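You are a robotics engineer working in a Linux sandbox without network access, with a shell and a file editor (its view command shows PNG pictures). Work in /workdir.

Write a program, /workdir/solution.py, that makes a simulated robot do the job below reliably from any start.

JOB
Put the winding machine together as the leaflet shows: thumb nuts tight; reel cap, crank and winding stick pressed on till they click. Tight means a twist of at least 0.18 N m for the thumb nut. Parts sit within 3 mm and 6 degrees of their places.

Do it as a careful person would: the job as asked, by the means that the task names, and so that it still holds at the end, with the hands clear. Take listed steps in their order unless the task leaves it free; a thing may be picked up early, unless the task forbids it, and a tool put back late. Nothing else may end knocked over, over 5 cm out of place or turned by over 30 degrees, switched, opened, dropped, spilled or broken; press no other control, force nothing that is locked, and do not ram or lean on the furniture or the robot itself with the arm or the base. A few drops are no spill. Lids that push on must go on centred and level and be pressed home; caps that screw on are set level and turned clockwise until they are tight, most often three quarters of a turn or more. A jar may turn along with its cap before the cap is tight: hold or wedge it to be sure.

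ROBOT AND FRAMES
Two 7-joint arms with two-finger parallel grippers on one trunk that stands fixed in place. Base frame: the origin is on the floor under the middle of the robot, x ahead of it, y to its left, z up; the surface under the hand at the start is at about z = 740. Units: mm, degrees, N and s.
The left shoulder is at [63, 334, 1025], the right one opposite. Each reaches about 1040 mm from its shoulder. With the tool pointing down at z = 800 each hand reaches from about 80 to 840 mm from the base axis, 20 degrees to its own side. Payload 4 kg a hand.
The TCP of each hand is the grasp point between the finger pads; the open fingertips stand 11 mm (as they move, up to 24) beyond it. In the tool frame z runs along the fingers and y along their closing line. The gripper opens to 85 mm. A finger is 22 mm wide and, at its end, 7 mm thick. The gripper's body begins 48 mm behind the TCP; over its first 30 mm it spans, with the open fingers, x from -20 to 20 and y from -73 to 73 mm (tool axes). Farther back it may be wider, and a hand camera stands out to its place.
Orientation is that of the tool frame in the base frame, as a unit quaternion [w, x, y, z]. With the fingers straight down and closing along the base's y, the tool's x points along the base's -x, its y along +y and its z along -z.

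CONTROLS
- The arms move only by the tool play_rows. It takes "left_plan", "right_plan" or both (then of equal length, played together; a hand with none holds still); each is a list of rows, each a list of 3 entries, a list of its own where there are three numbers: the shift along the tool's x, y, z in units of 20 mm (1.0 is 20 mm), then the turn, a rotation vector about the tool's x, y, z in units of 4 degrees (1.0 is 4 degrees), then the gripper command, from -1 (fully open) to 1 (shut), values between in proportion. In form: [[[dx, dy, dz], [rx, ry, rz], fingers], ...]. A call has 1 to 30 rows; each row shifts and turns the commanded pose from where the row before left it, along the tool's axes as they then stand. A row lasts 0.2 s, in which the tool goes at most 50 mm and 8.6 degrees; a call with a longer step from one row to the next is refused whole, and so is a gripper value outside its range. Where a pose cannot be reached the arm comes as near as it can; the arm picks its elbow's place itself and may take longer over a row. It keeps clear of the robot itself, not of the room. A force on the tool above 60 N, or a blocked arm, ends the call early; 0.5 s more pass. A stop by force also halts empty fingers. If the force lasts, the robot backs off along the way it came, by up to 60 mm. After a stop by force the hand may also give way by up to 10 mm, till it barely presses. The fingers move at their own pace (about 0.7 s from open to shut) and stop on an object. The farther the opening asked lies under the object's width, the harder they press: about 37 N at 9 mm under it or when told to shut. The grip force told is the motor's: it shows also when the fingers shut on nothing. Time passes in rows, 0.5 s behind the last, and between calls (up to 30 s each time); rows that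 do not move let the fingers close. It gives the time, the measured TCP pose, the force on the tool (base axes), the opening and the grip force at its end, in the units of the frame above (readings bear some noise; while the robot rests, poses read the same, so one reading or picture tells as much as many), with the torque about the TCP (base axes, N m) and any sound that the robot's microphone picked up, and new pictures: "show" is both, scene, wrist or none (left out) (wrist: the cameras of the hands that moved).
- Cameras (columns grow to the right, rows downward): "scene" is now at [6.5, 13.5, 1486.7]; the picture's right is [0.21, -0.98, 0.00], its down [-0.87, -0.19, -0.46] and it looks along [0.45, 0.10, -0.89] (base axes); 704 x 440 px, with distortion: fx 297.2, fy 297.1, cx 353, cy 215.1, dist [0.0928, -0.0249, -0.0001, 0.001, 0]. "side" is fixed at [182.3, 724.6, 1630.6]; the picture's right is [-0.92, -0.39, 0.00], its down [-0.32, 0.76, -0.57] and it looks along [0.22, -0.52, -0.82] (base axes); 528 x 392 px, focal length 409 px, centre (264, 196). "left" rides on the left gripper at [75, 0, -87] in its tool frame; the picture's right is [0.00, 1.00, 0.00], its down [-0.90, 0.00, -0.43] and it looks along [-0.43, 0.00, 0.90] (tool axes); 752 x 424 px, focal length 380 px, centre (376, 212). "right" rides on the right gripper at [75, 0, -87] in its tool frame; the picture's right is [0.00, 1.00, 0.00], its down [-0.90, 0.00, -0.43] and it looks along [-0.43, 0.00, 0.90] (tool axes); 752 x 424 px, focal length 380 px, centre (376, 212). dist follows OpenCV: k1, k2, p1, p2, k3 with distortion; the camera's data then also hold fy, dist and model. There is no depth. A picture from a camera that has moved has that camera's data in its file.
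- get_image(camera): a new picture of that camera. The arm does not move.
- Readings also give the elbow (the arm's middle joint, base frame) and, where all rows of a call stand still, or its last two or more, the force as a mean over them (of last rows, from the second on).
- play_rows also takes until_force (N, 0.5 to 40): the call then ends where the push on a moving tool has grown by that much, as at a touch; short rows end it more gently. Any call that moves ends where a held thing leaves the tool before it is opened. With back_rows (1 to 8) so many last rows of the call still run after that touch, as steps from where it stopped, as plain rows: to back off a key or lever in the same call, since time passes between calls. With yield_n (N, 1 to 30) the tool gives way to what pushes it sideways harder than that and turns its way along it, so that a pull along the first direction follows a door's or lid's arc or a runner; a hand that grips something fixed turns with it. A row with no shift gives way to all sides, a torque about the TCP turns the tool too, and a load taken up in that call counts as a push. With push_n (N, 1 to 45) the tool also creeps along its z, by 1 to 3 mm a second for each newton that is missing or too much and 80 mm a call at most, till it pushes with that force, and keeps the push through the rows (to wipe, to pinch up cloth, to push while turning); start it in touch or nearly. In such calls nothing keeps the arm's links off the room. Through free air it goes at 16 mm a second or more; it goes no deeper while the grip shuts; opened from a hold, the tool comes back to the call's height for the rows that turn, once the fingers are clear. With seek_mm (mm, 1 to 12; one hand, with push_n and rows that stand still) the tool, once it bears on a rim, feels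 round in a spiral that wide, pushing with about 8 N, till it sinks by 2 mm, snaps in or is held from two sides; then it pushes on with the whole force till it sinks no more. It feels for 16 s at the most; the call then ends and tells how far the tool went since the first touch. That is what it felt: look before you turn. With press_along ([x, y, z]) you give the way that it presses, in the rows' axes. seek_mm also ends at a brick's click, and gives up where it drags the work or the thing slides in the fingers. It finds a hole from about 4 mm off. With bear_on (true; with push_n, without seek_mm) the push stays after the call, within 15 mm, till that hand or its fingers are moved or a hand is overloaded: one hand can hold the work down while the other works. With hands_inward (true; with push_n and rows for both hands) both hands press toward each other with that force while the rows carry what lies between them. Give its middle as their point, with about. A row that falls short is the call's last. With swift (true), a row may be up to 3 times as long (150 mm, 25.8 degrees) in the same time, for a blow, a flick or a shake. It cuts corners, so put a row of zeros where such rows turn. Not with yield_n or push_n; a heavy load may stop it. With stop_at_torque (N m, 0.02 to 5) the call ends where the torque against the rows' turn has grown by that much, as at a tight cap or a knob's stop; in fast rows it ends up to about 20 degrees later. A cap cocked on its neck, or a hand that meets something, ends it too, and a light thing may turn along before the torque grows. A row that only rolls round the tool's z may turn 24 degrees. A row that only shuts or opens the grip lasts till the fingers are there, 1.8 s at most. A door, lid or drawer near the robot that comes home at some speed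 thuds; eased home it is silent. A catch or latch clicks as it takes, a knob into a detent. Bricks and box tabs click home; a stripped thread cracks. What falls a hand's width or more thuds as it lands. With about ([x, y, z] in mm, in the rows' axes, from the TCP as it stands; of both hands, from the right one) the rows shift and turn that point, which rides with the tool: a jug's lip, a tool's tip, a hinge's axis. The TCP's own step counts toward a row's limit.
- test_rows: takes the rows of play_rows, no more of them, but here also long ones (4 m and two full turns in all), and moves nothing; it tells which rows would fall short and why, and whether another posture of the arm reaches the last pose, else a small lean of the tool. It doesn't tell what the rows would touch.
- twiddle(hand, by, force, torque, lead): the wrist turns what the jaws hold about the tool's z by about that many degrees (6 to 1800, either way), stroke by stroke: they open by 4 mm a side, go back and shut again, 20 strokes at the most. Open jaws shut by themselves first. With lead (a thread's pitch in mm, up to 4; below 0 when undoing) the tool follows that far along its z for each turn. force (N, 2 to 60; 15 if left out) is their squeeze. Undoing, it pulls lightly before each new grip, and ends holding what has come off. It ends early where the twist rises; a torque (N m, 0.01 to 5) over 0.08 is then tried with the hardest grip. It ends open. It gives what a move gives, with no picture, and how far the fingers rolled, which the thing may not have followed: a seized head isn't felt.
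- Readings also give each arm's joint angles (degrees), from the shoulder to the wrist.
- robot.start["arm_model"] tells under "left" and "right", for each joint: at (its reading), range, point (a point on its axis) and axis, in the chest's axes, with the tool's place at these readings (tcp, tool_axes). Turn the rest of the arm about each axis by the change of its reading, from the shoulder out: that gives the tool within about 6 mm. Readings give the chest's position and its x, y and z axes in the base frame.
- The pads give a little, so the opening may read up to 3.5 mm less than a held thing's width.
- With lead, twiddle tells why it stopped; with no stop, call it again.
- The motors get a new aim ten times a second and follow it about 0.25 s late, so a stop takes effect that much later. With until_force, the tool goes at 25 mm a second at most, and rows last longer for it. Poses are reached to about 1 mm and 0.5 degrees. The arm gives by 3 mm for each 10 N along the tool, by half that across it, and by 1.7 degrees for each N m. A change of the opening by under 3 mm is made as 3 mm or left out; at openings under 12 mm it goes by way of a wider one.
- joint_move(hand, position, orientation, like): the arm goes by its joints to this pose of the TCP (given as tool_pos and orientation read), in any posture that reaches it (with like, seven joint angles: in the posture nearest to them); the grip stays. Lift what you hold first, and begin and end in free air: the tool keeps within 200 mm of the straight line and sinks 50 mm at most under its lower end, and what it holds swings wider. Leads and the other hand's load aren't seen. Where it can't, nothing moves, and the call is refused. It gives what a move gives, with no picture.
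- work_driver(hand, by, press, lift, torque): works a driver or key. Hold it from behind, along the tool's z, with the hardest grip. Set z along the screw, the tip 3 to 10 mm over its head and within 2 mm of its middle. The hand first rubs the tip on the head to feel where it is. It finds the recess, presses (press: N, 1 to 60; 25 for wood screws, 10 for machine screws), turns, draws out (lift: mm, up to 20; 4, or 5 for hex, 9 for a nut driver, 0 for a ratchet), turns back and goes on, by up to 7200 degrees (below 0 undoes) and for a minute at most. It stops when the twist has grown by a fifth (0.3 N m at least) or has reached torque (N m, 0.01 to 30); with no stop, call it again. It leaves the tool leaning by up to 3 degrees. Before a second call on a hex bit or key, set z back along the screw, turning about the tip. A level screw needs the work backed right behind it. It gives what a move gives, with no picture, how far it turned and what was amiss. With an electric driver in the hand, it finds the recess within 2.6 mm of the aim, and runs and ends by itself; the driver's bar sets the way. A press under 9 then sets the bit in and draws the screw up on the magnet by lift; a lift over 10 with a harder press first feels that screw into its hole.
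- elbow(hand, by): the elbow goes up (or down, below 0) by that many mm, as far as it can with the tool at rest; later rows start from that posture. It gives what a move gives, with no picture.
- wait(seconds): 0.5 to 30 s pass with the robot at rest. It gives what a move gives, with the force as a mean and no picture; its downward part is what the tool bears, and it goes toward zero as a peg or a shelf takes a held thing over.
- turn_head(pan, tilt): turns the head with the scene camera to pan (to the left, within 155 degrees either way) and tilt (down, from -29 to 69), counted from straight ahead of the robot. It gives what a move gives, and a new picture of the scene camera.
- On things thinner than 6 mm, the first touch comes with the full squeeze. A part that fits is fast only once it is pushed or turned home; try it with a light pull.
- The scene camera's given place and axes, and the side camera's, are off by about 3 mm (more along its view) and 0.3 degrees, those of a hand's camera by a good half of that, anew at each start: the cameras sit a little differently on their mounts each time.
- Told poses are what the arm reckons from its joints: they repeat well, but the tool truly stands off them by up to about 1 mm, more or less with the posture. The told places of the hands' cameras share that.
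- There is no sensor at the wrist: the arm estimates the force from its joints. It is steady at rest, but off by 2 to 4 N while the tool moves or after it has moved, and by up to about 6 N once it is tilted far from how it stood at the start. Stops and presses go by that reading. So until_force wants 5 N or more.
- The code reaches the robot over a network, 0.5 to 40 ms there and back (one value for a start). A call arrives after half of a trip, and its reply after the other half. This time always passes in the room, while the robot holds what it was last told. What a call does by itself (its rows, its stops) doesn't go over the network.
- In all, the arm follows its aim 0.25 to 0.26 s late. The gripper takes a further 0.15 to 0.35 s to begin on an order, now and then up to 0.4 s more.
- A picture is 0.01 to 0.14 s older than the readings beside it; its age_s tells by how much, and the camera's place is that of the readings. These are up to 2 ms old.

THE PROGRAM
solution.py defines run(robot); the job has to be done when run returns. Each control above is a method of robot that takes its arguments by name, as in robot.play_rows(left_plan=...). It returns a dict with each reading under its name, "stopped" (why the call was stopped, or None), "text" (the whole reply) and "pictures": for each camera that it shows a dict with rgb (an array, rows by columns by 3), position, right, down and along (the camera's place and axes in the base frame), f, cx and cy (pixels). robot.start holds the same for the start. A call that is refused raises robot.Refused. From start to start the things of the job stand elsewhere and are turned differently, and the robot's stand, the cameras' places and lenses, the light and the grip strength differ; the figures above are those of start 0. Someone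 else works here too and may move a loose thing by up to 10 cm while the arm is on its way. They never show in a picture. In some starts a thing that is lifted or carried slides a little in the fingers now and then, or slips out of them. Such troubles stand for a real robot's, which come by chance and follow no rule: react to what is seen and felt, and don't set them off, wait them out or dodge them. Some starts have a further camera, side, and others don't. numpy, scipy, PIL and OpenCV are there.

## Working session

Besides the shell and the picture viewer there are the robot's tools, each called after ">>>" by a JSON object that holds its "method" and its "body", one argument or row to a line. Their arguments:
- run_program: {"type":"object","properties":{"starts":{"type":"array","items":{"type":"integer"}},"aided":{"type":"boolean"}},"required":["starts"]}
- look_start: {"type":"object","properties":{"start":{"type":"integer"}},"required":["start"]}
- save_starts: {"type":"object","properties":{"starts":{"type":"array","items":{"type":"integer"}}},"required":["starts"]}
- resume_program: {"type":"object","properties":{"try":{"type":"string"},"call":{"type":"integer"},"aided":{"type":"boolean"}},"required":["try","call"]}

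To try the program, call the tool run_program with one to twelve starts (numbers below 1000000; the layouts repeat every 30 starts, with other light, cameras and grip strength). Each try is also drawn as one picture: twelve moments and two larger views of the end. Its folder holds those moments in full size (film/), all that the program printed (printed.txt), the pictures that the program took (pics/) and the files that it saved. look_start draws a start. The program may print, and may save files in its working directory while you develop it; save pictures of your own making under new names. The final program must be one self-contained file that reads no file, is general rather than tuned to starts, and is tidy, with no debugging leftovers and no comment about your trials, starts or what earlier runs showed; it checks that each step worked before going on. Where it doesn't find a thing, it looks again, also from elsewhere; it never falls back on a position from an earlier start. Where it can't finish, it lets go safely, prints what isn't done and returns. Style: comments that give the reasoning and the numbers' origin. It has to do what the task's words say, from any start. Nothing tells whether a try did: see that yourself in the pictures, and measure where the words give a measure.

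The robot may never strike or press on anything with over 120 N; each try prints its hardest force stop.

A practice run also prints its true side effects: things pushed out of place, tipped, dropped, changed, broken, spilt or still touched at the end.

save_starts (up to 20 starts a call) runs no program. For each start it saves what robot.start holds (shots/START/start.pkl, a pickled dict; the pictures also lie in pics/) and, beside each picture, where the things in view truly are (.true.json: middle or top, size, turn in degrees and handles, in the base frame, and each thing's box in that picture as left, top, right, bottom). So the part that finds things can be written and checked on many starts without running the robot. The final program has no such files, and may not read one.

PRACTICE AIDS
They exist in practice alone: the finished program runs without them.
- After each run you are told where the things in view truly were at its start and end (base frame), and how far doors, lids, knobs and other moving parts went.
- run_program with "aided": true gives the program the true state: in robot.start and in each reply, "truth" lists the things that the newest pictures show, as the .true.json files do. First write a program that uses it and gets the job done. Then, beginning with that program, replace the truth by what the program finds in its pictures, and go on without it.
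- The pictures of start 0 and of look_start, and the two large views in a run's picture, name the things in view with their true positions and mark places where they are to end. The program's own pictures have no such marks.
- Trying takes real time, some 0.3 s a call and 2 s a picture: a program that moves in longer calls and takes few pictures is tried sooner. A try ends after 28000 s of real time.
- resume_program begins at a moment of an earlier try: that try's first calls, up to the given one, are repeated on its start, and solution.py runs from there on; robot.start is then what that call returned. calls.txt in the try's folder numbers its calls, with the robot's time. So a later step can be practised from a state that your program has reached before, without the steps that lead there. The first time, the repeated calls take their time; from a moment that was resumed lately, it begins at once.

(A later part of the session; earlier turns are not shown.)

View /workdir/runs/012_start121/film.png

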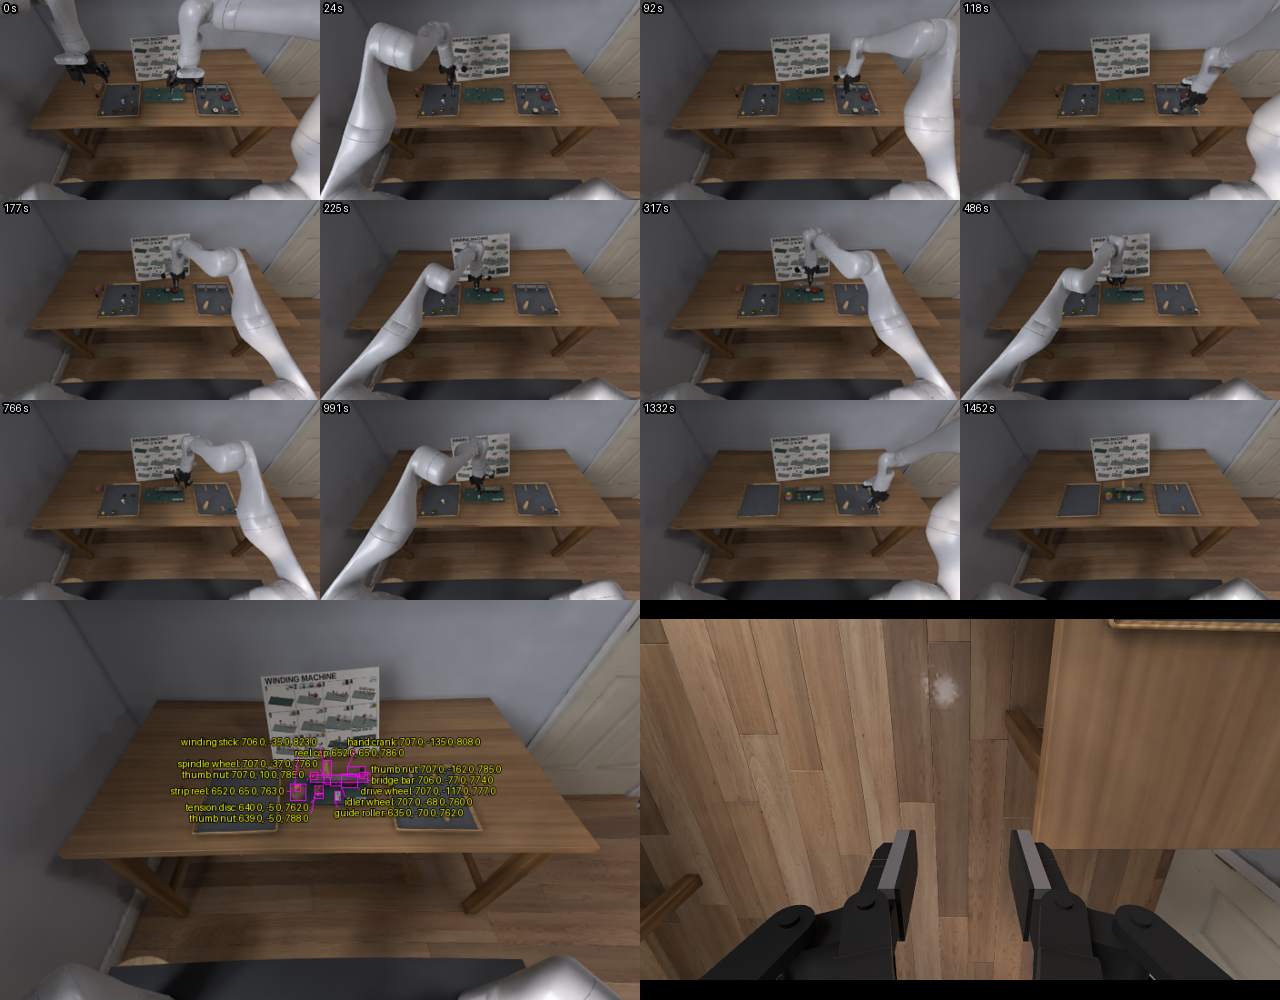

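```bash
cd /workdir; grep -h "PROBE 0.33" runs/012_start126/log.txt; awk '$1>=403' runs/012_start121/log.txt | cut -c1-210; grep -h -E "press|  top" runs/012_start1{24,25,26,28,31}/log.txt | cut -c1-120
```

```text
 204   PROBE 0.33 109.0 fingers rolled: 0.0 | strokes: 0 | stopped: the jaws are shut, and hold nothing
 404     astray [-1.3  1.8 11.9] [-0.1 -0.1  0. ]
 405  seen [ 0.2  0.3 -0. ] -0.0 0.8 0.56 seat TRUE el cap [-0.7 -0.4  0.2] 
 405 > crank right prepare worth 12.5 tilt 89 hand [36.  22.5 37.6] 55 t 1304.2
 410  see 0.41 [0.68, 0.6] [-0.9 -0.8 -0.4] [-1.4  7.2 -1.6] TRUE  crank [-1.   0.6  2.3] tilt=90 yaw=121.0
 410 TROUBLE the crank lies a little otherwise than it was seen
 410 > crank right prepare worth 15.4 tilt 96 hand [36.  23.4 25.5] 90 t 1315.3
 414  see 0.35 [0.7, 0.52] [ 0.4  0.  -0.1] [0.4 0.8 0.1] TRUE  crank [-1.3  0.5  2.3] tilt=90 yaw=121.0
 419  grip 14.7 [-1.5  0.2  1. ] [ 0.1  0.  -0.3]
 422    slides [0.7  0.4  0.35 0.29] [-1.7  0.  -0.3]
 422    hover 14.7 TRUE  crank [-0.9  0.1  1.3] tilt=84 yaw=180.0
 426  down [-0.4  0.1 -0.2] [-1.3  0.9  4.8] 
 428 > crank right prepare worth 13.0 tilt 90 hand [36.  21.7 37. ] 55 t 1344.8
 432  see 0.47 [0.65, 0.66] [2.2 1.7 0.3] [-1.7 -0.2  1.1] TRUE  crank [-1.3 -0.1  1. ] tilt=90 yaw=-179.0
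 437  grip 14.7 [-2.5  1.1  4.9] [0.4 0.  0.1]
 439     astray [-3.7  1.3  1.4] [0.2 0.4 0.1]
 441    slides [0.62 0.6  0.56 0.45] [-0.6 -0.  -1.1]
 441    hover 14.7 TRUE  crank [-1.4  1.5 -0. ] tilt=3 yaw=180.0
 445  down [-0.7 -0.1  2.6] [ 0.6 -1.1  0.5] stopped in row 5 (right hand): the force on the tool changed by as much as was asked; the commanded pose now l
 447 > crank right direct worth 13.7 tilt 1 hand [ 0.   0.  25.8] 0 t 1374.8
 451  see 0.58 [0.78, 0.71] [0.7 1.5 0. ] [-0.5  3.7  2. ] TRUE  crank [-1.3  0.1  0.2] tilt=4 yaw=180.0
 456  grip 20.0 [0.2 0.1 1.3] [ 0.4  0.  -0.1]
 459    slides [0.7  0.49 0.46 0.4 ] [-1.  -0.  -1.4]
 459    hover 20.0 TRUE  crank [-0.8 -0.4 -0.8] tilt=2 yaw=-90.0
 459  plate [ 0.1 -0.   0.3] 0.87
 463  down [0.1 0.2 8.9] [-1.5 -0.3  1.6] stopped in row 7 (right hand): the force on the tool changed by as much as was asked; the commanded pose now l
 464  seek [-0.3 -0.7  1.3] [-0.8 -0.5  1.9] the right tool went since the first touch: [-1.1, 0.0, -7.9] | stopped in row 3 (right hand): it sank and bears again, or is held from two sides; the commanded pose 
 465    HEARD snap
 465   press 16 [-0.3 -0.1 -1.5] [-4.6 -0.8 14.7] 20.0 heard: snap
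 467     astray [-0.4 -0.2  9.8] [ 0.5 -0.  -0. ]
 468  seen [0.5 0.  1.1] -0.8 0.7 0.79 seat TRUE  crank [-1.5 -3.  -1.3] tilt=3 yaw=-91.0
 468 > stick right direct worth 14.2 tilt 0 hand [ 0.   0.  26.2] 0 t 1411.4
 472  see 0.74 [0.89, 0.83] [ 0.1 -0.7  0. ] [0. 0. 0.] TRUE mb nut [143.7 140.7   7.6] 
 477  grip 28.0 [-1.   1.2  1.8] [-0.   0.  -0.3]
 480    slides [0.9  0.82 0.45 0.39] [-0.3  0.1 -1.4]
 480    hover 28.0 TRUE  wheel [ -3.2  -0.2 -62.7] 
 480  plate [ 0.  -0.   0.3] 0.83
 482  down [-0.3 -0.3  6.5] [-1.1 -0.9  1.2] stopped in row 7 (right hand): the force on the tool changed by as much as was asked; the commanded pose now l
 483   press 16 [ 0.   0.2 -2.6] [-3.8 -1.8 14.6] 28.0 
 484    HEARD snap
 484   press 25 [ -0.2   0.7 -12.7] [-3.9 -1.6 20.6] 27.5 heard: snap
 486     astray [-1.8 -2.2 16.7] [ 0.7 -0.2  0. ]
 487  seen [ 0.1 -0.6 -2.2] -0.0 0.53 0.64 seat TRUE  wheel [ -1.4  -0.7 -48.5] 
 488     astray [ 1.8 -2.3 -1.3] [-0.2 -0.   0.1]
 490 END 17 1451.8
 372   press 16 [ 0.4  0.  -0.3] [-2.5  2.7 14.3] 17.9 
 379   top [-0.1 -0.2  0.7] [-0.9  0.7  3.4]
 380   press 25 [ 0.1  0.3 -1.4] [-4.1  2.4 23.9] 0.0 heard: snap
 381   press 45 [-0.4  0.2 -0.2] [-4.2  1.7 44.1] 0.0 
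 446   press 16 [ 1.2 -1.2 -0.3] [-2.8  0.6 15.1] 20.0 
 451   top [-0.   0.1  0.1] [-0.2 -0.4  1.2]
 452   press 25 [ 0.5 -0.8 -0.7] [-3.  2. 24.] 0.0 
 453   press 35 [-1.3  0.6 -1.1] [-2.8  1.  34.9] 0.0 heard: snap
 454   press 45 [-0.1  0.1 -0.1] [-2.7  1.2 45.1] 0.0 
 479   press 16 [ 0.5  0.5 -1.5] [-2.1 -1.9 15.2] 27.9 
 480   press 25 [  0.3   0.9 -14.7] [-3.1 -0.3 19.6] 27.2 heard: snap
 359   press 16 [-0.1  0.2 -0.2] [-3.1  2.  15.6] 17.8 
 364   top [ 1.  -0.1  1.2] [ 0.2 -0.1  2.3]
 365   press 25 [-0.2  0.1 -1.5] [-3.1  1.1 24.9] 0.0 heard: snap
 366   press 45 [-0.2  0.  -0.2] [-3.5  1.2 43.9] 0.0 
 431   press 16 [-0.1  0.5 -1.2] [-2.8  2.1 15.6] 20.0 heard: snap
 457   press 16 [ 0.2  0.5 -0.3] [-2.1  0.1 15.8] 28.1 
 458   press 25 [  0.6   0.  -14.7] [-2.8 -0.6 20.5] 27.8 heard: snap
 381   press 16 [-0.1  0.  -0.2] [-2.1  1.8 16.5] 18.0 
 387   top [0.5 0.2 0.4] [-1.1 -0.4  3.7]
 388   press 25 [-0.3 -0.1 -1.3] [-4.   1.4 24.1] 0.0 heard: snap
 389   press 45 [-0.4  0.2 -0.2] [-4.6  2.4 44.2] 0.0 
 453   press 16 [ 0.4 -0.1 -0.4] [-3.1  1.6 14.8] 20.1 
 460   top [ 0.5  0.7 -0.1] [-1.6 -1.5  2.5]
 461   press 25 [ 0.1 -0.1 -1.2] [-5.   0.9 24.2] 0.0 heard: snap
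 462   press 45 [-0.9  0.7 -0.5] [-5.4  0.7 44. ] 0.0 
 485   press 16 [ 0.6  0.8 -3.9] [-2.5 -2.3 14. ] 28.1 heard: snap
 379   press 16 [ 0.   0.  -0.3] [-0.9  2.6 16. ] 18.0 
 386   top [ 0.2 -0.2  0.4] [-0.9  0.3  4.3]
 387   press 25 [-0.6 -0.1 -1.4] [-4.8  2.3 25.2] 0.0 heard: snap
 388   press 45 [-0.3  0.1 -0.2] [-4.9  0.4 45.2] 0.0 
 431   press 16 [ 0.4  0.1 -0.6] [-0.7 -3.7 14.5] 20.0 
 438   top [-0.3  1.   0.6] [2.1 1.4 4.5]
 439   press 25 [ 0.9  1.5 -1.6] [-1.9 -1.5 24.8] 0.0 heard: snap
 440   press 45 [-0.6  0.2 -0.4] [-1.7 -1.  44.4] 0.0 
 465   press 16 [ 0.8  0.  -4.1] [-1.9 -3.6 15.8] 27.5 heard: snap
 426   press 16 [ 0.2  0.3 -0.2] [-1.6  2.7 15.4] 17.7 
 431   top [ 0.  -0.8 -0.2] [ 0.6 -0.8 -1.6]
 432   press 45 [-0.7  0.5 -0.9] [-4.4  2.6 40.7] 0.0 
 476   press 16 [ 0.4  0.1 -0.2] [-2.9  0.9 15.8] 20.1 stops so far: 1
 483   top [-0.1  0.1  1.4] [0.1 2.9 4.1]
 484   press 25 [ 0.7  2.1 -1.7] [-3.4  2.8 24.6] 0.0 heard: snap | stops so far: 1
 485   press 45 [-0.5  0.2 -0.3] [-3.5  0.2 44.1] 0.0 stops so far: 1
 507   press 16 [ 0.7  0.3 -1. ] [-4.9 -2.3 16.4] 27.9 stops so far: 1
 508   press 25 [  0.2   0.8 -13.7] [-4.9 -0.6 21.5] 27.6 heard: snap | stops so far: 1
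```

```bash
cd /workdir; awk '$1>=418 && $1<=447' runs/012_start131/log.txt | cut -c1-200; grep -n -m2 "stops so far" runs/012_start131/log.txt | cut -c1-250; awk '$1>=186 && $1<=212' runs/012_start126/log.txt | cut -c1-170; grep -h -E "twiddle" runs/012_start12[0458]/log.txt | cut -c1-100
```

```text
 418  grip 17.7 [ 0.5 -0.9 -1.6] [-0.3  0.   0.4]
 420     astray [ 1.6  2.  -0.1] [-0.2  0.2  0.6]
 421    slides [0.82 0.81 0.31 0.38] [-0.3 -0.   0.4]
 421    hover 17.7 TRUE el cap [ 0.3 -0.8  0.1] 
 421  plate [-0.   0.2  0. ] 0.92
 425  down [-0.1 -0.1  1. ] [-0.5  0.5  2.9] 
 426   press 16 [ 0.2  0.3 -0.2] [-1.6  2.7 15.4] 17.7 
 428     astray [-1.1  2.4 14.6] [-0.6 -0.1 -0. ]
 429    HEARD snap
 429     astray [ 0.7 -0.2 -3.3] [0. 0. 0.]
 431   top [ 0.  -0.8 -0.2] [ 0.6 -0.8 -1.6]
 432   press 45 [-0.7  0.5 -0.9] [-4.4  2.6 40.7] 0.0 
 434     astray [ 1.  -1.9 -3.5] [ 0.2 -0.1 -0.2]
 436  seen [ 0.1  0.1 -0.1] 0.0 0.77 0.69 seat TRUE el cap [ 0.1 -0.3 -0. ] 
 436 > crank right prepare worth 12.6 tilt 88 hand [36.  21.7 37. ] 55 t 1335.8
 441  see 0.46 [0.56, 0.68] [ 0.2 -0.6  0.2] [ 0.6  1.5 -0. ] TRUE  crank [-0.8 -0.9  0.8] tilt=90 yaw=96.0
193: 457  down [-0.7  0.3  3. ] [ 0.8 -0.2  0.5] stops so far: 1 | stopped in row 4 (right hand): the force on the tool changed by as much as was asked; the commanded pose now l
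200: 475  down [0.9 0.5 1.3] [0.5 2.2 6.3] stops so far: 1
 186    slides [0.8  0.81 0.77 0.35] [-0.3  0.   0.4]
 186    hover 25.7 TRUE mb nut [ 0.2 -0.7  0.7] 
 186  plate [0.1 0.1 0.1] 0.88
 190  down [ 0.4 -0.3  7.2] [-1.8 -0.6  0.8] stopped in row 9 (left hand): the force on the tool changed by as much as was asked; the commanded pose now li
 191   twiddle [-0.4 -0.6  4.5] 38.4 fingers rolled: 840.0 | strokes: 6 397.4
 192   twiddle [-0.2  0.1  2.5] 38.4 fingers rolled: 730.0 | strokes: 5 456.8
 193   twiddle [-0.2 -0.3  1.5] 38.4 fingers rolled: 579.0 | strokes: 6 | stopped: the twist at the wrist rose to the torque asked for 522.0
 194   PROBE 0 115.0 
 196   PROBE 0.14 113.0 fingers rolled: 0.0 | strokes: 2 | stopped: the twist at the wrist rose to the torque asked for
 198   PROBE 0.18 112.0 fingers rolled: 0.0 | strokes: 2 | stopped: the twist at the wrist rose to the torque asked for
 200   PROBE 0.22 110.0 fingers rolled: 2.0 | strokes: 2 | stopped: the twist at the wrist rose to the torque asked for
 202   PROBE 0.27 109.0 fingers rolled: 1.0 | strokes: 2 | stopped: the grip shut on nothing
 204   PROBE 0.33 109.0 fingers rolled: 0.0 | strokes: 0 | stopped: the jaws are shut, and hold nothing
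 206   PROBE 0.4 109.0 fingers rolled: 0.0 | strokes: 0 | stopped: the jaws are shut, and hold nothing
 208   PROBE 0.6 109.0 fingers rolled: 0.0 | strokes: 0 | stopped: the jaws are shut, and hold nothing
 211  seen [ 0.2 -0.  -0.5] 0.0 0.78 0.64 seat TRUE mb nut [ 0.3 -0.5 -0.1] 
 211 > thumb nut left direct worth 13.1 tilt 0 hand [ 0.   0.  28.4] 0 t 589.7
 171   twiddle [-0.   1.7  5. ] 38.4 fingers rolled: 840.0 | strokes: 6 374.7
 172   twiddle [-0.8  0.2  2.3] 38.4 fingers rolled: 830.0 | strokes: 6 436.6
 173   twiddle [-0.1  2.   0.8] 38.4 fingers rolled: 466.0 | strokes: 5 | stopped: the twist at the 
 209   twiddle [-0.8 -0.1  5.9] 38.7 fingers rolled: 840.0 | strokes: 6 662.6
 210   twiddle [-0.7  0.1  4. ] 38.7 fingers rolled: 840.0 | strokes: 6 726.5
 211   twiddle [-0.8 -0.2  3.5] 39.7 fingers rolled: 470.0 | strokes: 5 | stopped: the twist at the 
 324   twiddle [-0.1  0.8  5.7] 38.4 fingers rolled: 840.0 | strokes: 6 1006.4
 325   twiddle [0.4 0.6 5.2] 38.4 fingers rolled: 840.0 | strokes: 6 1077.3
 326   twiddle [0.3 0.9 5.2] 38.4 fingers rolled: 463.0 | strokes: 6 | stopped: the twist at the wri
 174   twiddle [-0.5 -1.2  3.2] 38.7 fingers rolled: 840.0 | strokes: 6 367.6
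 175   twiddle [-0.1 -1.2  2. ] 38.7 fingers rolled: 730.0 | strokes: 5 427.0
 176   twiddle [ 0.7  0.4 -0.5] 38.4 fingers rolled: 579.0 | strokes: 6 | stopped: the twist at the 
 225   twiddle [-0.3  0.   3.4] 38.7 fingers rolled: 840.0 | strokes: 6 679.7
 226   twiddle [-0.8 -0.9  1.4] 38.7 fingers rolled: 840.0 | strokes: 6 751.5
 227   twiddle [-0.9 -0.2  0.3] 38.7 fingers rolled: 484.0 | strokes: 5 | stopped: the twist at the 
 307   twiddle [-0.1 -0.9  5.8] 38.7 fingers rolled: 840.0 | strokes: 6 985.0
 308   twiddle [ 0.3 -0.4  4.1] 38.7 fingers rolled: 740.0 | strokes: 5 1044.6
 309   twiddle [ 0.8 -0.3  3.4] 38.4 fingers rolled: 634.0 | strokes: 7 1120.3
 310   twiddle [-0.3  0.   4.2] 38.4 fingers rolled: 191.0 | strokes: 5 | stopped: the twist at the 
 177   twiddle [-0.5 -2.2  3. ] 38.9 fingers rolled: 830.0 | strokes: 6 372.4
 178   twiddle [ 0.6 -0.9 -1.1] 38.5 fingers rolled: 840.0 | strokes: 6 443.6
 179   twiddle [ 1.   1.1 -2. ] 38.9 fingers rolled: 485.0 | strokes: 5 | stopped: the twist at the 
 214   twiddle [-0.7 -0.4  4.3] 38.9 fingers rolled: 820.0 | strokes: 6 674.9
 215   twiddle [-0.4 -0.1  1.3] 38.9 fingers rolled: 840.0 | strokes: 6 746.7
 216   twiddle [-0.6  0.3 -2.9] 39.2 fingers rolled: 510.0 | strokes: 6 | stopped: the twist at the 
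 293   twiddle [ 0.5 -0.1  5. ] 38.9 fingers rolled: 840.0 | strokes: 6 987.3
 294   twiddle [ 0.3 -0.9  3.6] 38.9 fingers rolled: 720.0 | strokes: 5 1047.4
 295   twiddle [0.8 0.2 3.3] 38.5 fingers rolled: 604.0 | strokes: 7 | stopped: the twist at the wri
 176   twiddle [-0.8 -0.4  4.5] 38.9 fingers rolled: 840.0 | strokes: 6 393.0
 177   twiddle [-0.4 -1.   2.5] 38.9 fingers rolled: 730.0 | strokes: 5 452.4
 178   twiddle [-0.   0.4  1.5] 38.9 fingers rolled: 579.0 | strokes: 6 | stopped: the twist at the 
 216   twiddle [-0.9  0.2  4.1] 38.9 fingers rolled: 840.0 | strokes: 6 690.7
 217   twiddle [-1.2 -0.6  2.9] 38.9 fingers rolled: 730.0 | strokes: 5 750.2
 218   twiddle [-0.9 -0.3  2.4] 38.9 fingers rolled: 660.0 | strokes: 6 818.5
 219   twiddle [-1.1  0.1  2.2] 38.3 fingers rolled: 25.0 | strokes: 2 | stopped: the twist at the w
 298   twiddle [-0.8 -0.8  5.8] 38.9 fingers rolled: 840.0 | strokes: 6 1012.5
 299   twiddle [-1.  -0.2  3.7] 38.9 fingers rolled: 740.0 | strokes: 5 1072.0
 300   twiddle [0.8 0.2 2.5] 38.3 fingers rolled: 593.0 | strokes: 6 | stopped: the twist at the wri
```

```bash
cd /workdir; for d in runs/012_start1{20,21,24,25,26,28,31}; do awk '/astray/{s=$0; gsub(/[][]/," ",s); split(s,a," "); m=sqrt(a[3]^2+a[4]^2+a[5]^2); if (m>4.5) print prev " => " $0} !/astray|HEARD/{prev=substr($0,1,28)}' $d/log.txt; done | cut -c1-140; cat runs/012_start1{20,21,24,25,26,28,31}/log.txt | grep -c astray; grep -h -B1 -A0 "stops so far: 1" runs/012_start*/log.txt | head -3 | cut -c1-200
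```

```text
 151  seek [-2.   0.5  0. ]  =>  153     astray [ 3.3 -0.7  3.7] [ 0.1 -0.1  0.5]
 384   press 16 [-0.4  0.2 - =>  386     astray [ 0.3 -0.4  6.7] [0. 0. 0.]
 459   press 16 [ 0.5  0.1 - =>  461     astray [ 0.3 -1.1  9.8] [-0.   0.3  0.2]
 481   press 25 [ -0.1   0.8 =>  483     astray [-1.7 -1.3 12.6] [ 0.3 -0.3  0.1]
  94 > sleeve left direct wo =>   95     astray [ 0.8 -1.5  5.6] [-0.2  0.1  0. ]
 402   press 16 [ 0.   0.4 - =>  404     astray [-1.3  1.8 11.9] [-0.1 -0.1  0. ]
 465   press 16 [-0.3 -0.1 - =>  467     astray [-0.4 -0.2  9.8] [ 0.5 -0.  -0. ]
 484   press 25 [ -0.2   0.7 =>  486     astray [-1.8 -2.2 16.7] [ 0.7 -0.2  0. ]
 372   press 16 [ 0.4  0.  - =>  374     astray [-0.3  1.   8.6] [0. 0. 0.]
 385 > crank right prepare w =>  386     astray [-0.9  1.2 13.8] [-1.6 -0.3 -0.2]
 446   press 16 [ 1.2 -1.2 - =>  448     astray [-1.5  1.1 12.5] [-0.5 -0.5 -0. ]
 454   press 45 [-0.1  0.1 - =>  456     astray [-0.9  2.  21.3] [-0.5 -0.3 -0. ]
 480   press 25 [  0.3   0.9 =>  482     astray [-1.2 -1.1 11.8] [ 0.5 -0.3  0. ]
 136 > bridge bar right dire =>  137     astray [ 0.  -2.6 -4.1] [-0.2 -0.4  0.3]
 359   press 16 [-0.1  0.2 - =>  361     astray [-0.2  2.2 10.9] [-0.6  0.1 -0. ]
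 370 > crank right prepare w =>  371     astray [-2.8 -1.2 15.8] [-2.3 -0.1  0.3]
 393 > crank left prepare wo =>  395     astray [ 3.1 -1.1  4.4] [ 0.3  0.1 -0.2]
 431   press 16 [-0.1  0.5 - =>  433     astray [ 0.5 -1.5 13.6] [ 0.6  0.1 -0.2]
 458   press 25 [  0.6   0.  =>  460     astray [-2.1 -1.2 18.3] [ 1.1 -0.6 -0. ]
 381   press 16 [-0.1  0.  - =>  383     astray [0.2 0.8 7.4] [0. 0. 0.]
 389   press 45 [-0.4  0.2 - =>  391     astray [-1.5 -0.3  4.3] [0.2 0.  0. ]
 393 > crank right prepare w =>  394     astray [-1.5 -1.  12.4] [-1.5 -0.2 -0. ]
 453   press 16 [ 0.4 -0.1 - =>  455     astray [ 0.8 -0.9  9.8] [0. 0. 0.]
 462   press 45 [-0.9  0.7 - =>  464     astray [ 2.9 -2.  23.9] [ 0.7  0.2 -0.2]
 485   press 16 [ 0.6  0.8 - =>  487     astray [-0.4 -0.5  8.9] [ 0.4 -0.4  0. ]
 379   press 16 [ 0.   0.  - =>  381     astray [-0.9  0.9  7.3] [0. 0. 0.]
 388   press 45 [-0.3  0.1 - =>  390     astray [ 0.  -0.3  4.5] [-0.3 -0.3 -0.1]
 392 > crank right prepare w =>  393     astray [-1.   1.  15.2] [-0.9 -0.1 -0. ]
 431   press 16 [ 0.4  0.1 - =>  433     astray [ 0.7  1.5 10.2] [-0.4  0.1  0. ]
 440   press 45 [-0.6  0.2 - =>  442     astray [ 1.1  2.  22.8] [-0.5 -0.  -0.2]
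 444 > stick right direct wo =>  445     astray [-3.  -2.7  4.3] [ 0.8 -0.8  0.3]
 465   press 16 [ 0.8  0.  - =>  467     astray [-0.8 -0.9 10. ] [0. 0. 0.]
 147 > sleeve left prepare w =>  149     astray [1.6 1.5 4.3] [-0.1 -0.2  0.2]
 426   press 16 [ 0.2  0.3 - =>  428     astray [-1.1  2.4 14.6] [-0.6 -0.1 -0. ]
 476   press 16 [ 0.4  0.1 - =>  478     astray [ 0.  -1.8 11.6] [0. 0. 0.]
 485   press 45 [-0.5  0.2 - =>  487     astray [ 2.1 -1.8 21. ] [ 0.9  0.6 -0.3]
 489 > stick right direct wo =>  490     astray [-3.6 -4.4  9.1] [ 0.9 -0.6  0.4]
 508   press 25 [  0.2   0.8 =>  510     astray [-0.4 -0.9 18.1] [ 0.6 -0.4  0. ]
105
 453    hover 14.9 TRUE  crank [ 0.4 -0.4  0.1] tilt=2 yaw=178.0
 457  down [-0.7  0.3  3. ] [ 0.8 -0.2  0.5] stops so far: 1 | stopped in row 4 (right hand): the force on the tool changed by as much as was asked; the commanded pose now l
--
```

```bash
cd /workdir; cat src/e_find.py src/f_things.py
```

```text
# ---------------------------------------------------------------- finding things

def greenness(rgb):
    r, g, b = np.moveaxis(rgb + 5, -1, 0)
    return np.minimum((g - r) / (g + r) + (g - b) / (g + b), 0.25)


def greyness(rgb):
    """High on the trays' felt, low on wood."""
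    r, _, b = np.moveaxis(rgb + 5, -1, 0)
    return np.minimum((b - r) / (b + r), 0.1)


def find_patch(view, colour, size, around, reach, yaws):
    """The level rectangle of that size within reach of a point that stands out
    most from its border in the colour measure. Gives its pose and contrast."""
    cell, border = 3.0, 4                               # mm, cells
    inner = np.round(np.array(size) / cell / 2).astype(int) * 2 + 1
    outer = inner + 2 * border
    ticks = np.arange(-reach - max(size) / 2 - 20, reach + max(size) / 2 + 21, cell)
    grid = np.stack([*np.meshgrid(ticks, ticks), np.zeros((len(ticks),) * 2)], -1)
    measure, best = colour(cv2.GaussianBlur(view.rgb.astype(np.float32), (0, 0), 0.8)), (None, -np.inf)
    for yaw in yaws:
        frame = level(*around, yaw)
        top_view = sample(measure, view.project(frame(grid)))
        inside, whole = (cv2.boxFilter(top_view, -1, tuple(map(int, k)), normalize=False) for k in (inner, outer))
        contrast = inside / inner.prod() - (whole - inside) / (outer.prod() - inner.prod())
        contrast[np.abs(grid).max(-1) > reach] = -np.inf
        at = np.unravel_index(contrast.argmax(), contrast.shape)
        if contrast[at] > best[1]:
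            best = (Pose(frame(grid[at]), frame.R), contrast[at])
    return best


# The kit's colours against the trays' felt, which serves as a grey card: mean
# and spread of log brightness, log red/green and log green/blue.
COLOURS = {'black': ((-1.0, 0.04, 0.02), (0.55, 0.13, 0.13)), 'steel': ((0.4, 0.04, 0.05), (0.8, 0.08, 0.08)),
           'white': ((0.75, 0.05, 0.1), (0.35, 0.07, 0.08)), 'wood': ((0.25, 0.29, 0.36), (0.65, 0.08, 0.1)),
           'pink': ((0.0, 0.53, -0.12), (0.6, 0.18, 0.16)), 'brass': ((0.0, 0.27, 0.84), (0.6, 0.07, 0.2)),
           'yellow': ((0.1, 0.2, 1.1), (0.55, 0.06, 0.22)), 'red': ((0.0, 0.84, 0.09), (0.5, 0.2, 0.09)),
           'blue': ((-0.4, -0.3, -0.36), (0.6, 0.18, 0.16))}


def log_colour(rgb):
    logs = np.log(rgb + 4)
    return np.stack([logs.mean(-1), logs[..., 0] - logs[..., 1], logs[..., 1] - logs[..., 2]], -1)


def likeness(colours, name):
    mean, spread = np.array(COLOURS[name], np.float32)
    return 1 / (1 + (((colours - mean) / spread) ** 2).sum(-1) / 4) ** 2


def colour_support(model, pose, views):
    """How well the pictures show the model's colours where it should be (0..1)."""
    matches = []
    for view in views:
        shown = model.facing(pose.local(view.camera.t))
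        shown = shown[view.sees(pose(model.skin[shown]))]
        if len(shown):
            colours = log_colour(sample(view.rgb, view.project(pose(model.skin[shown]))[None])[0]) - view.grey
            matches += [likeness(colours[model.colours[shown] == name], name) for name in set(model.colours[shown])]
    return float(np.concatenate(matches).mean()) if matches else 0.0


class Plan:
    """A model resting in one stance, as cameras above it see it: its roughly
    level edges and its coloured skin. yaws are the headings worth trying."""

    def __init__(self, model, stance, yaws):
        self.stance, self.yaws = stance, yaws
        eyes = stance.local(stance(model.middle) + [(x, y, 1000) for x in (-300, 300) for y in (-300, 300)])
        points, tangents, weights = (np.concatenate(column) for column in zip(*map(model.edges, eyes)))
        tangents = tangents @ stance.R.T
        keep = np.random.default_rng(0).permutation(np.flatnonzero((np.abs(tangents[:, 2]) < 0.7) & (weights == 1)))
        self.edges, self.headings = stance(points[keep]), np.degrees(np.arctan2(tangents[keep, 1], tangents[keep, 0]))
        shown = model.facing(eyes.mean(0))
        self.skin, self.colours = stance(model.skin[shown]), model.colours[shown]


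class Sweep:
    """Pictures of an area, laid onto level planes at several heights over its
    floor. What truly lies at a plane's height falls on the same spot in all
    the pictures, so a shape's plan can be tried everywhere at once."""

    CELL, LAYER, DIRECTIONS = 1.5, 4.0, 12      # mm, mm, per half turn

    def __init__(self, views, lo, hi, floor):
        self.views, self.lo, self.layers = views, np.array(lo[:2], float), {}
        counts = np.ceil((np.array(hi[:2]) - self.lo) / self.CELL).astype(int)
        ticks = [start + (np.arange(2 * n) - 0.5) * self.CELL / 2 for start, n in zip(self.lo, counts)]
        plan = np.stack(np.meshgrid(*ticks), -1)
        self.ground = np.concatenate([plan, floor(plan)[..., None]], -1)
        self.shape = tuple(counts[::-1])
        self.places = self.ground[::2, ::2] + [self.CELL / 4, self.CELL / 4, 0]

    def coarse(self, image):
        return cv2.resize(image, self.shape[::-1], interpolation=cv2.INTER_AREA)

    def layer(self, k):
        """Maps of how well plane k shows each edge direction and each colour, in
        per cent. They come from the pictures' mean colour and mean edge field
        (clearness, turned by twice the angle of the slope)."""
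        if k not in self.layers:
            total, weight = np.zeros((*self.shape, 5), np.float32), np.zeros(self.shape, np.float32)
            for view in self.views:
                uv = view.project(self.ground + k * self.LAYER * UP).astype(np.float32)
                tones = sample(view.tones, uv)
                gx, gy = (cv2.Sobel(tones, -1, i, 1 - i) / (4 * (tones[..., :1] + 15)) for i in (1, 0))
                xx, xy, yy = (np.einsum('ijk,ijk->ij', a, b) for a, b in ((gx, gx), (gx, gy), (gy, gy)))
                field = self.coarse(np.stack([xx - yy, 2 * xy], -1) / (xx + yy + 0.09 ** 2)[..., None])
                colour = log_colour(self.coarse(sample(view.rgb, uv))) - view.grey
                seen = self.coarse(sample(view.open_area(), uv)) > 0.99
                total += np.concatenate([field, colour], -1) * seen[..., None]
                weight += seen
            mean = total / np.maximum(weight, 1)[..., None]
            maps = {name: likeness(mean[..., 2:], name) for name in COLOURS}
            for direction in range(self.DIRECTIONS):
                twice = 2 * math.pi * direction / self.DIRECTIONS
                maps[direction] = -math.cos(twice) * mean[..., 0] - math.sin(twice) * mean[..., 1]
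            self.layers[k] = {feature: np.round(100 * match).astype(np.int8) for feature, match in maps.items()}
        return self.layers[k]

    def gather(self, points, features, most):
        """For each cell, the mean match of the features at the points' offsets from it."""
        total, (rows, columns) = np.zeros(self.shape, np.int16), self.shape
        chosen = np.linspace(0, len(points) - 1, min(most, len(points))).astype(int)
        for i, (dx, dy, k) in zip(chosen, np.round(points[chosen] / [self.CELL, self.CELL, self.LAYER]).astype(int)):
            if abs(dx) < columns and abs(dy) < rows:
                total[max(-dy, 0):rows - max(dy, 0), max(-dx, 0):columns - max(dx, 0)] += self.layer(k)[features[i]][
                    max(dy, 0):rows + min(dy, 0), max(dx, 0):columns + min(dx, 0)]
        return total / np.float32(100 * len(chosen))

    def edge_score(self, plan, yaw, most=100):
        directions = np.round((plan.headings + yaw) / 180 * self.DIRECTIONS).astype(int) % self.DIRECTIONS
        return self.gather(plan.edges @ turn(UP, yaw).T, directions, most)

    def colour_score(self, plan, yaw):
        return self.gather(plan.skin @ turn(UP, yaw).T, plan.colours, 30)

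    def covered(self, things):
        """The cells on which these things stand."""
        return np.any([thing.model.contains(thing.pose.local(self.places + height * UP), 1.5)
                       for thing in things for height in (4, 16)], 0)

    def peaks(self, plan, allowed, count):
        """The likeliest poses of a shape."""
        best, yaws = np.zeros(self.shape, np.float32), np.zeros(self.shape)
        for yaw in plan.yaws:
            score = self.edge_score(plan, yaw) * (self.colour_score(plan, yaw) + 0.2) * allowed
            yaws[score > best], best = yaw, np.maximum(best, score)
        for _ in range(count):
            cell = np.unravel_index(best.argmax(), self.shape)
            if best[cell] > 0.03:
                yield level(*self.places[cell], yaws[cell]) @ plan.stance
            best[np.linalg.norm(self.places - self.places[cell], axis=-1) < 9] = 0


def locate(model, guess, views, reach=25, turns=4):
    """Searches round a rough, level pose for a large thing, then fits it."""
    corners = guess(model.skin)
    sweep = Sweep(views, corners.min(0) - reach, corners.max(0) + reach,
                  lambda plan: np.full(plan.shape[:-1], guess.t[2]))
    near = np.linalg.norm(sweep.places - guess.t, axis=-1) < reach
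    plan, found = Plan(model, Pose(), heading(guess.R[:, 0]) + np.arange(-turns, turns + 1)), []
    for yaw in plan.yaws:
        score = np.where(near, sweep.edge_score(plan, yaw, 300), -1)
        found.append((score.max(), level(*sweep.places[np.unravel_index(score.argmax(), score.shape)], yaw)))
    rough = max(found, key=lambda f: f[0])[1]
    ray = unit(rough.t - views[0].camera.t)     # a camera is off most along its view
    fitted = [fit(model, rough.shifted(d * ray), views, freedom(3, 3, 3, 0, 0, 1), (5, 3, 2, 1.5)) for d in (-6, 0, 6)]
    return max(fitted, key=lambda pose: edge_support(model, pose, views))


def calibrate(views, plate):
    """Finds how a hand camera sits on its mount, and the plate's pose, from
    pictures of the plate taken with the hand turned different ways."""
    on_table = freedom(10, 10, 0, 0, 0, 2)
    on_mount = freedom(1.5, 1.5, 3, 0.2, 0.2, 0.2)      # as stated for these cameras
    of_arm = freedom(0.25, 0.25, 0.25, 0.04, 0.04, 0.04)    # the arm's own error from pose to pose
    seen = [locate(PLATE, plate, [view]) for view in views]
    unknowns, placed = np.zeros(12 + 6 * len(views)), plate
    for reach in (3, 4, 2, 1.5, 1.5):
        rows = []
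        for k, (view, near) in enumerate(zip(views, seen)):
            points, tangents, weights = view.edges(PLATE, near)
            normal, offset, clear = view.find_edges(points, tangents, reach)
            offset += ((view.project(points) - view.project(placed(near.local(points)))) * normal).sum(1)
            A = np.zeros((len(points), len(unknowns)))
            A[:, :6] = view.jacobian(points, normal, placed.t) @ on_table
            A[:, 6:12] = -view.jacobian(points, normal, view.camera.t) @ np.kron(np.eye(2), view.camera.R) @ on_mount
            A[:, 12 + 6 * k:18 + 6 * k] = -view.jacobian(points, normal, view.tool.t) @ of_arm
            rows.append((A, offset, weights * clear))
        A, b, w = (np.concatenate(column) for column in zip(*rows))
        unknowns += robust_solve(A, b, w, 4 if reach == 3 else 0.7 * reach, unknowns)
        placed = plate.twisted(on_table @ unknowns[:6], plate.t)
        mount_error = Pose().twisted(on_mount @ unknowns[6:12], np.zeros(3))
        for k, view in enumerate(views):
            view.camera = (view.told @ mount_error).twisted(of_arm @ unknowns[12 + 6 * k:18 + 6 * k], view.tool.t)
        seen = [placed] * len(views)
    return mount_error, placed, min(edge_support(PLATE, placed, [view]) for view in views)



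# ---------------------------------------------------------------- loose parts

KIT = Counter({'spindle wheel': 1, 'idler wheel': 1, 'drive wheel': 1, 'sleeve': 2, 'bridge bar': 1, 'thumb nut': 3,
               'disc': 2, 'spring': 1, 'roller': 1, 'reel': 1, 'stick': 1, 'crank': 1, 'cap': 1, 'block': 1})
REVERSIBLE = {'sleeve', 'spring', 'roller', 'reel', 'idler wheel', 'bridge bar', 'block'}   # alike at both ends
ROUND = set(KIT) - {'bridge bar', 'crank', 'block'}
LIKELY, SURE = 0.35, 0.46      # scores: look-alikes seldom reach the first, real parts seldom miss the second


def resting(model, R, lift=0.0):
    """The pose in which the model, turned by R, rests on z = lift with its middle over the origin."""
    lowest = min((solid.vertices() @ R[2]).min() for solid in model.solids)
    return Pose(-(R @ model.middle) * [1, 1, 0] + (lift - lowest) * UP, R)


@lru_cache(None)
def ways_to_rest(kind):
    """The plans of a part, one for each way in which it can rest."""
    model = MODELS[kind]

    def all_round(R, span, step, lift=0.0):
        return Plan(model, resting(model, R, lift), np.arange(0, span, step))

    if kind == 'block':
        return [all_round(np.eye(3), 180, 10)]
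    if kind == 'bridge bar':
        return [all_round(np.eye(3), 180, 2, lift) for lift in (TRESTLE.hi[2], 0)]
    if kind == 'crank':     # lying, its thin knob sinks by 4 degrees
        return [all_round(R, 360, 10) for R in [np.eye(3)] + [turn((0, 1, 0), 4) @ turn((1, 0, 0), a) for a in (90, -90)]]
    # A turned part rests on a side of its profile's hull that lies under its middle.
    profile = np.vstack([np.column_stack([sign * solid.r, solid.z]) for solid in model.solids for sign in (1, -1)])
    hull = profile[ConvexHull(profile).vertices]
    plans = [all_round(np.eye(3), 1, 1)]
    if kind in ('thumb nut', 'disc', 'cap'):
        plans.append(all_round(turn((0, 1, 0), 180), 1, 1))
    for a, b in zip(hull, np.roll(hull, -1, 0)):
        along = ([0, model.skin[:, 2].mean()] - a) @ (b - a) / ((b - a) @ (b - a))
        if b[1] - a[1] > 4 and 0 < along < 1:
            R = turn((0, 1, 0), 90 + math.degrees(math.atan2(a[0] - b[0], b[1] - a[1])))
            plans.append(all_round(R, 180 if kind in REVERSIBLE else 360, 15))
    return plans


class Thing:
    def __init__(self, kind, pose, model=None):
        self.kind, self.pose, self.model = kind, pose, model or MODELS[kind]
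        self.score = self.evidence = 1.0

    @property
    def middle(self):
        return self.pose(self.model.middle)

    @property
    def tilt(self):
        return angle_between(self.pose.R[:, 2], UP)

    @property
    def standing(self):
        return self.tilt < 20 or (self.kind in REVERSIBLE and self.tilt > 160)

    def overlaps(self, other):
        """Whether the two cannot both be there: they share room, or this one is all but hidden under the other."""
        if np.linalg.norm(self.middle - other.middle) > self.model.radius + other.model.radius:
            return False
        core, other_core = (a.pose(a.model.skin - 2.5 * a.model.normals) for a in (self, other))
        return (other.model.contains(other.pose.local(core)).mean() > 0.05
                or self.model.contains(self.pose.local(other_core)).mean() > 0.05
                or other.model.hides(other.pose.local(core), other.pose.local(self.middle + 1000 * UP)).mean() > 0.6)

    def measure(self, views, shift=2.0, reaches=(4, 3, 2, 1.5), askew=False):
        """Fits the pose to the pictures and scores the match."""
        if askew or self.kind == 'crank' or 8 < self.tilt < 172:
            free = freedom(shift, shift, 1, 4, 4, 5)
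        else:
            free = freedom(shift, shift, 0.7, 0, 0, 0 if self.kind in ROUND else 3)
        self.pose = fit(self.model, self.pose, views, free, reaches)
        return self.judge(views)

    def judge(self, views):
        """Colours and edges of all directions must match, and in more than one
        picture: rims, wood grain and shadows can mimic a part's long sides, or
        its look from one side. A large shape that matches is better evidence
        than a small one, which may be a piece of another."""
        shown = sum(view.sees(self.pose(self.model.skin[::5])).mean() for view in views)
        self.score = (edge_support(self.model, self.pose, views, weakest=True) * min(1.0, shown / 1.5)
                      * colour_support(self.model, self.pose, views) ** 0.3)
        self.evidence = (self.score - 0.25) * len(self.model.skin) ** 0.25
        return self

    def polish(self, views, rounds=20):
        """A part that leans on something rests in none of the expected ways,
        and its fit sticks at a near miss. So fit again from poses round about."""
        for jolt in np.random.default_rng(0).normal(size=(rounds, 6)):
            trial = Thing(self.kind, self.pose.twisted(freedom(2, 2, 1.5, 7, 7, 7) @ jolt, self.middle))
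            if trial.measure(views, askew=True).score > self.score + 0.01:
                self.pose, self.score, self.evidence = trial.pose, trial.score, trial.evidence
        return self


def recognise(sweeps, wanted, known):
    """The parts that the sweeps show, at most as many of each kind as wanted.
    Kinds not found clearly at first are sought more widely among the rest."""
    found, chosen = [], []
    for breadth in (1, 8):
        sure = [thing for thing in chosen if thing.score > SURE]
        for kind, count in (wanted - Counter(thing.kind for thing in sure)).items():
            tried = []
            for sweep in sweeps:
                allowed = ~sweep.covered(known + sure)
                tried += [(Thing(kind, pose).measure(sweep.views), sweep.views)
                          for plan in ways_to_rest(kind) for pose in sweep.peaks(plan, allowed, count + breadth)]
            tried = sorted((pair for pair in tried if not any(pair[0].overlaps(other) for other in known + sure)),
                           key=lambda pair: -pair[0].score)
            for thing, views in tried[:3] if breadth > 1 or kind == 'crank' else ():
                if thing.score > 0.13 and (thing.score < SURE or thing.tilt > 20):
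                    thing.polish(views)
            found += [thing for thing, _ in tried]
        chosen = []
        for thing in sorted(found, key=lambda thing: -thing.evidence):
            if (thing.score > LIKELY and sum(other.kind == thing.kind for other in chosen) < wanted[thing.kind]
                    and not any(thing.overlaps(other) for other in chosen)):
                chosen.append(thing)
    recognise.found = found  # DEV
    return chosen
```

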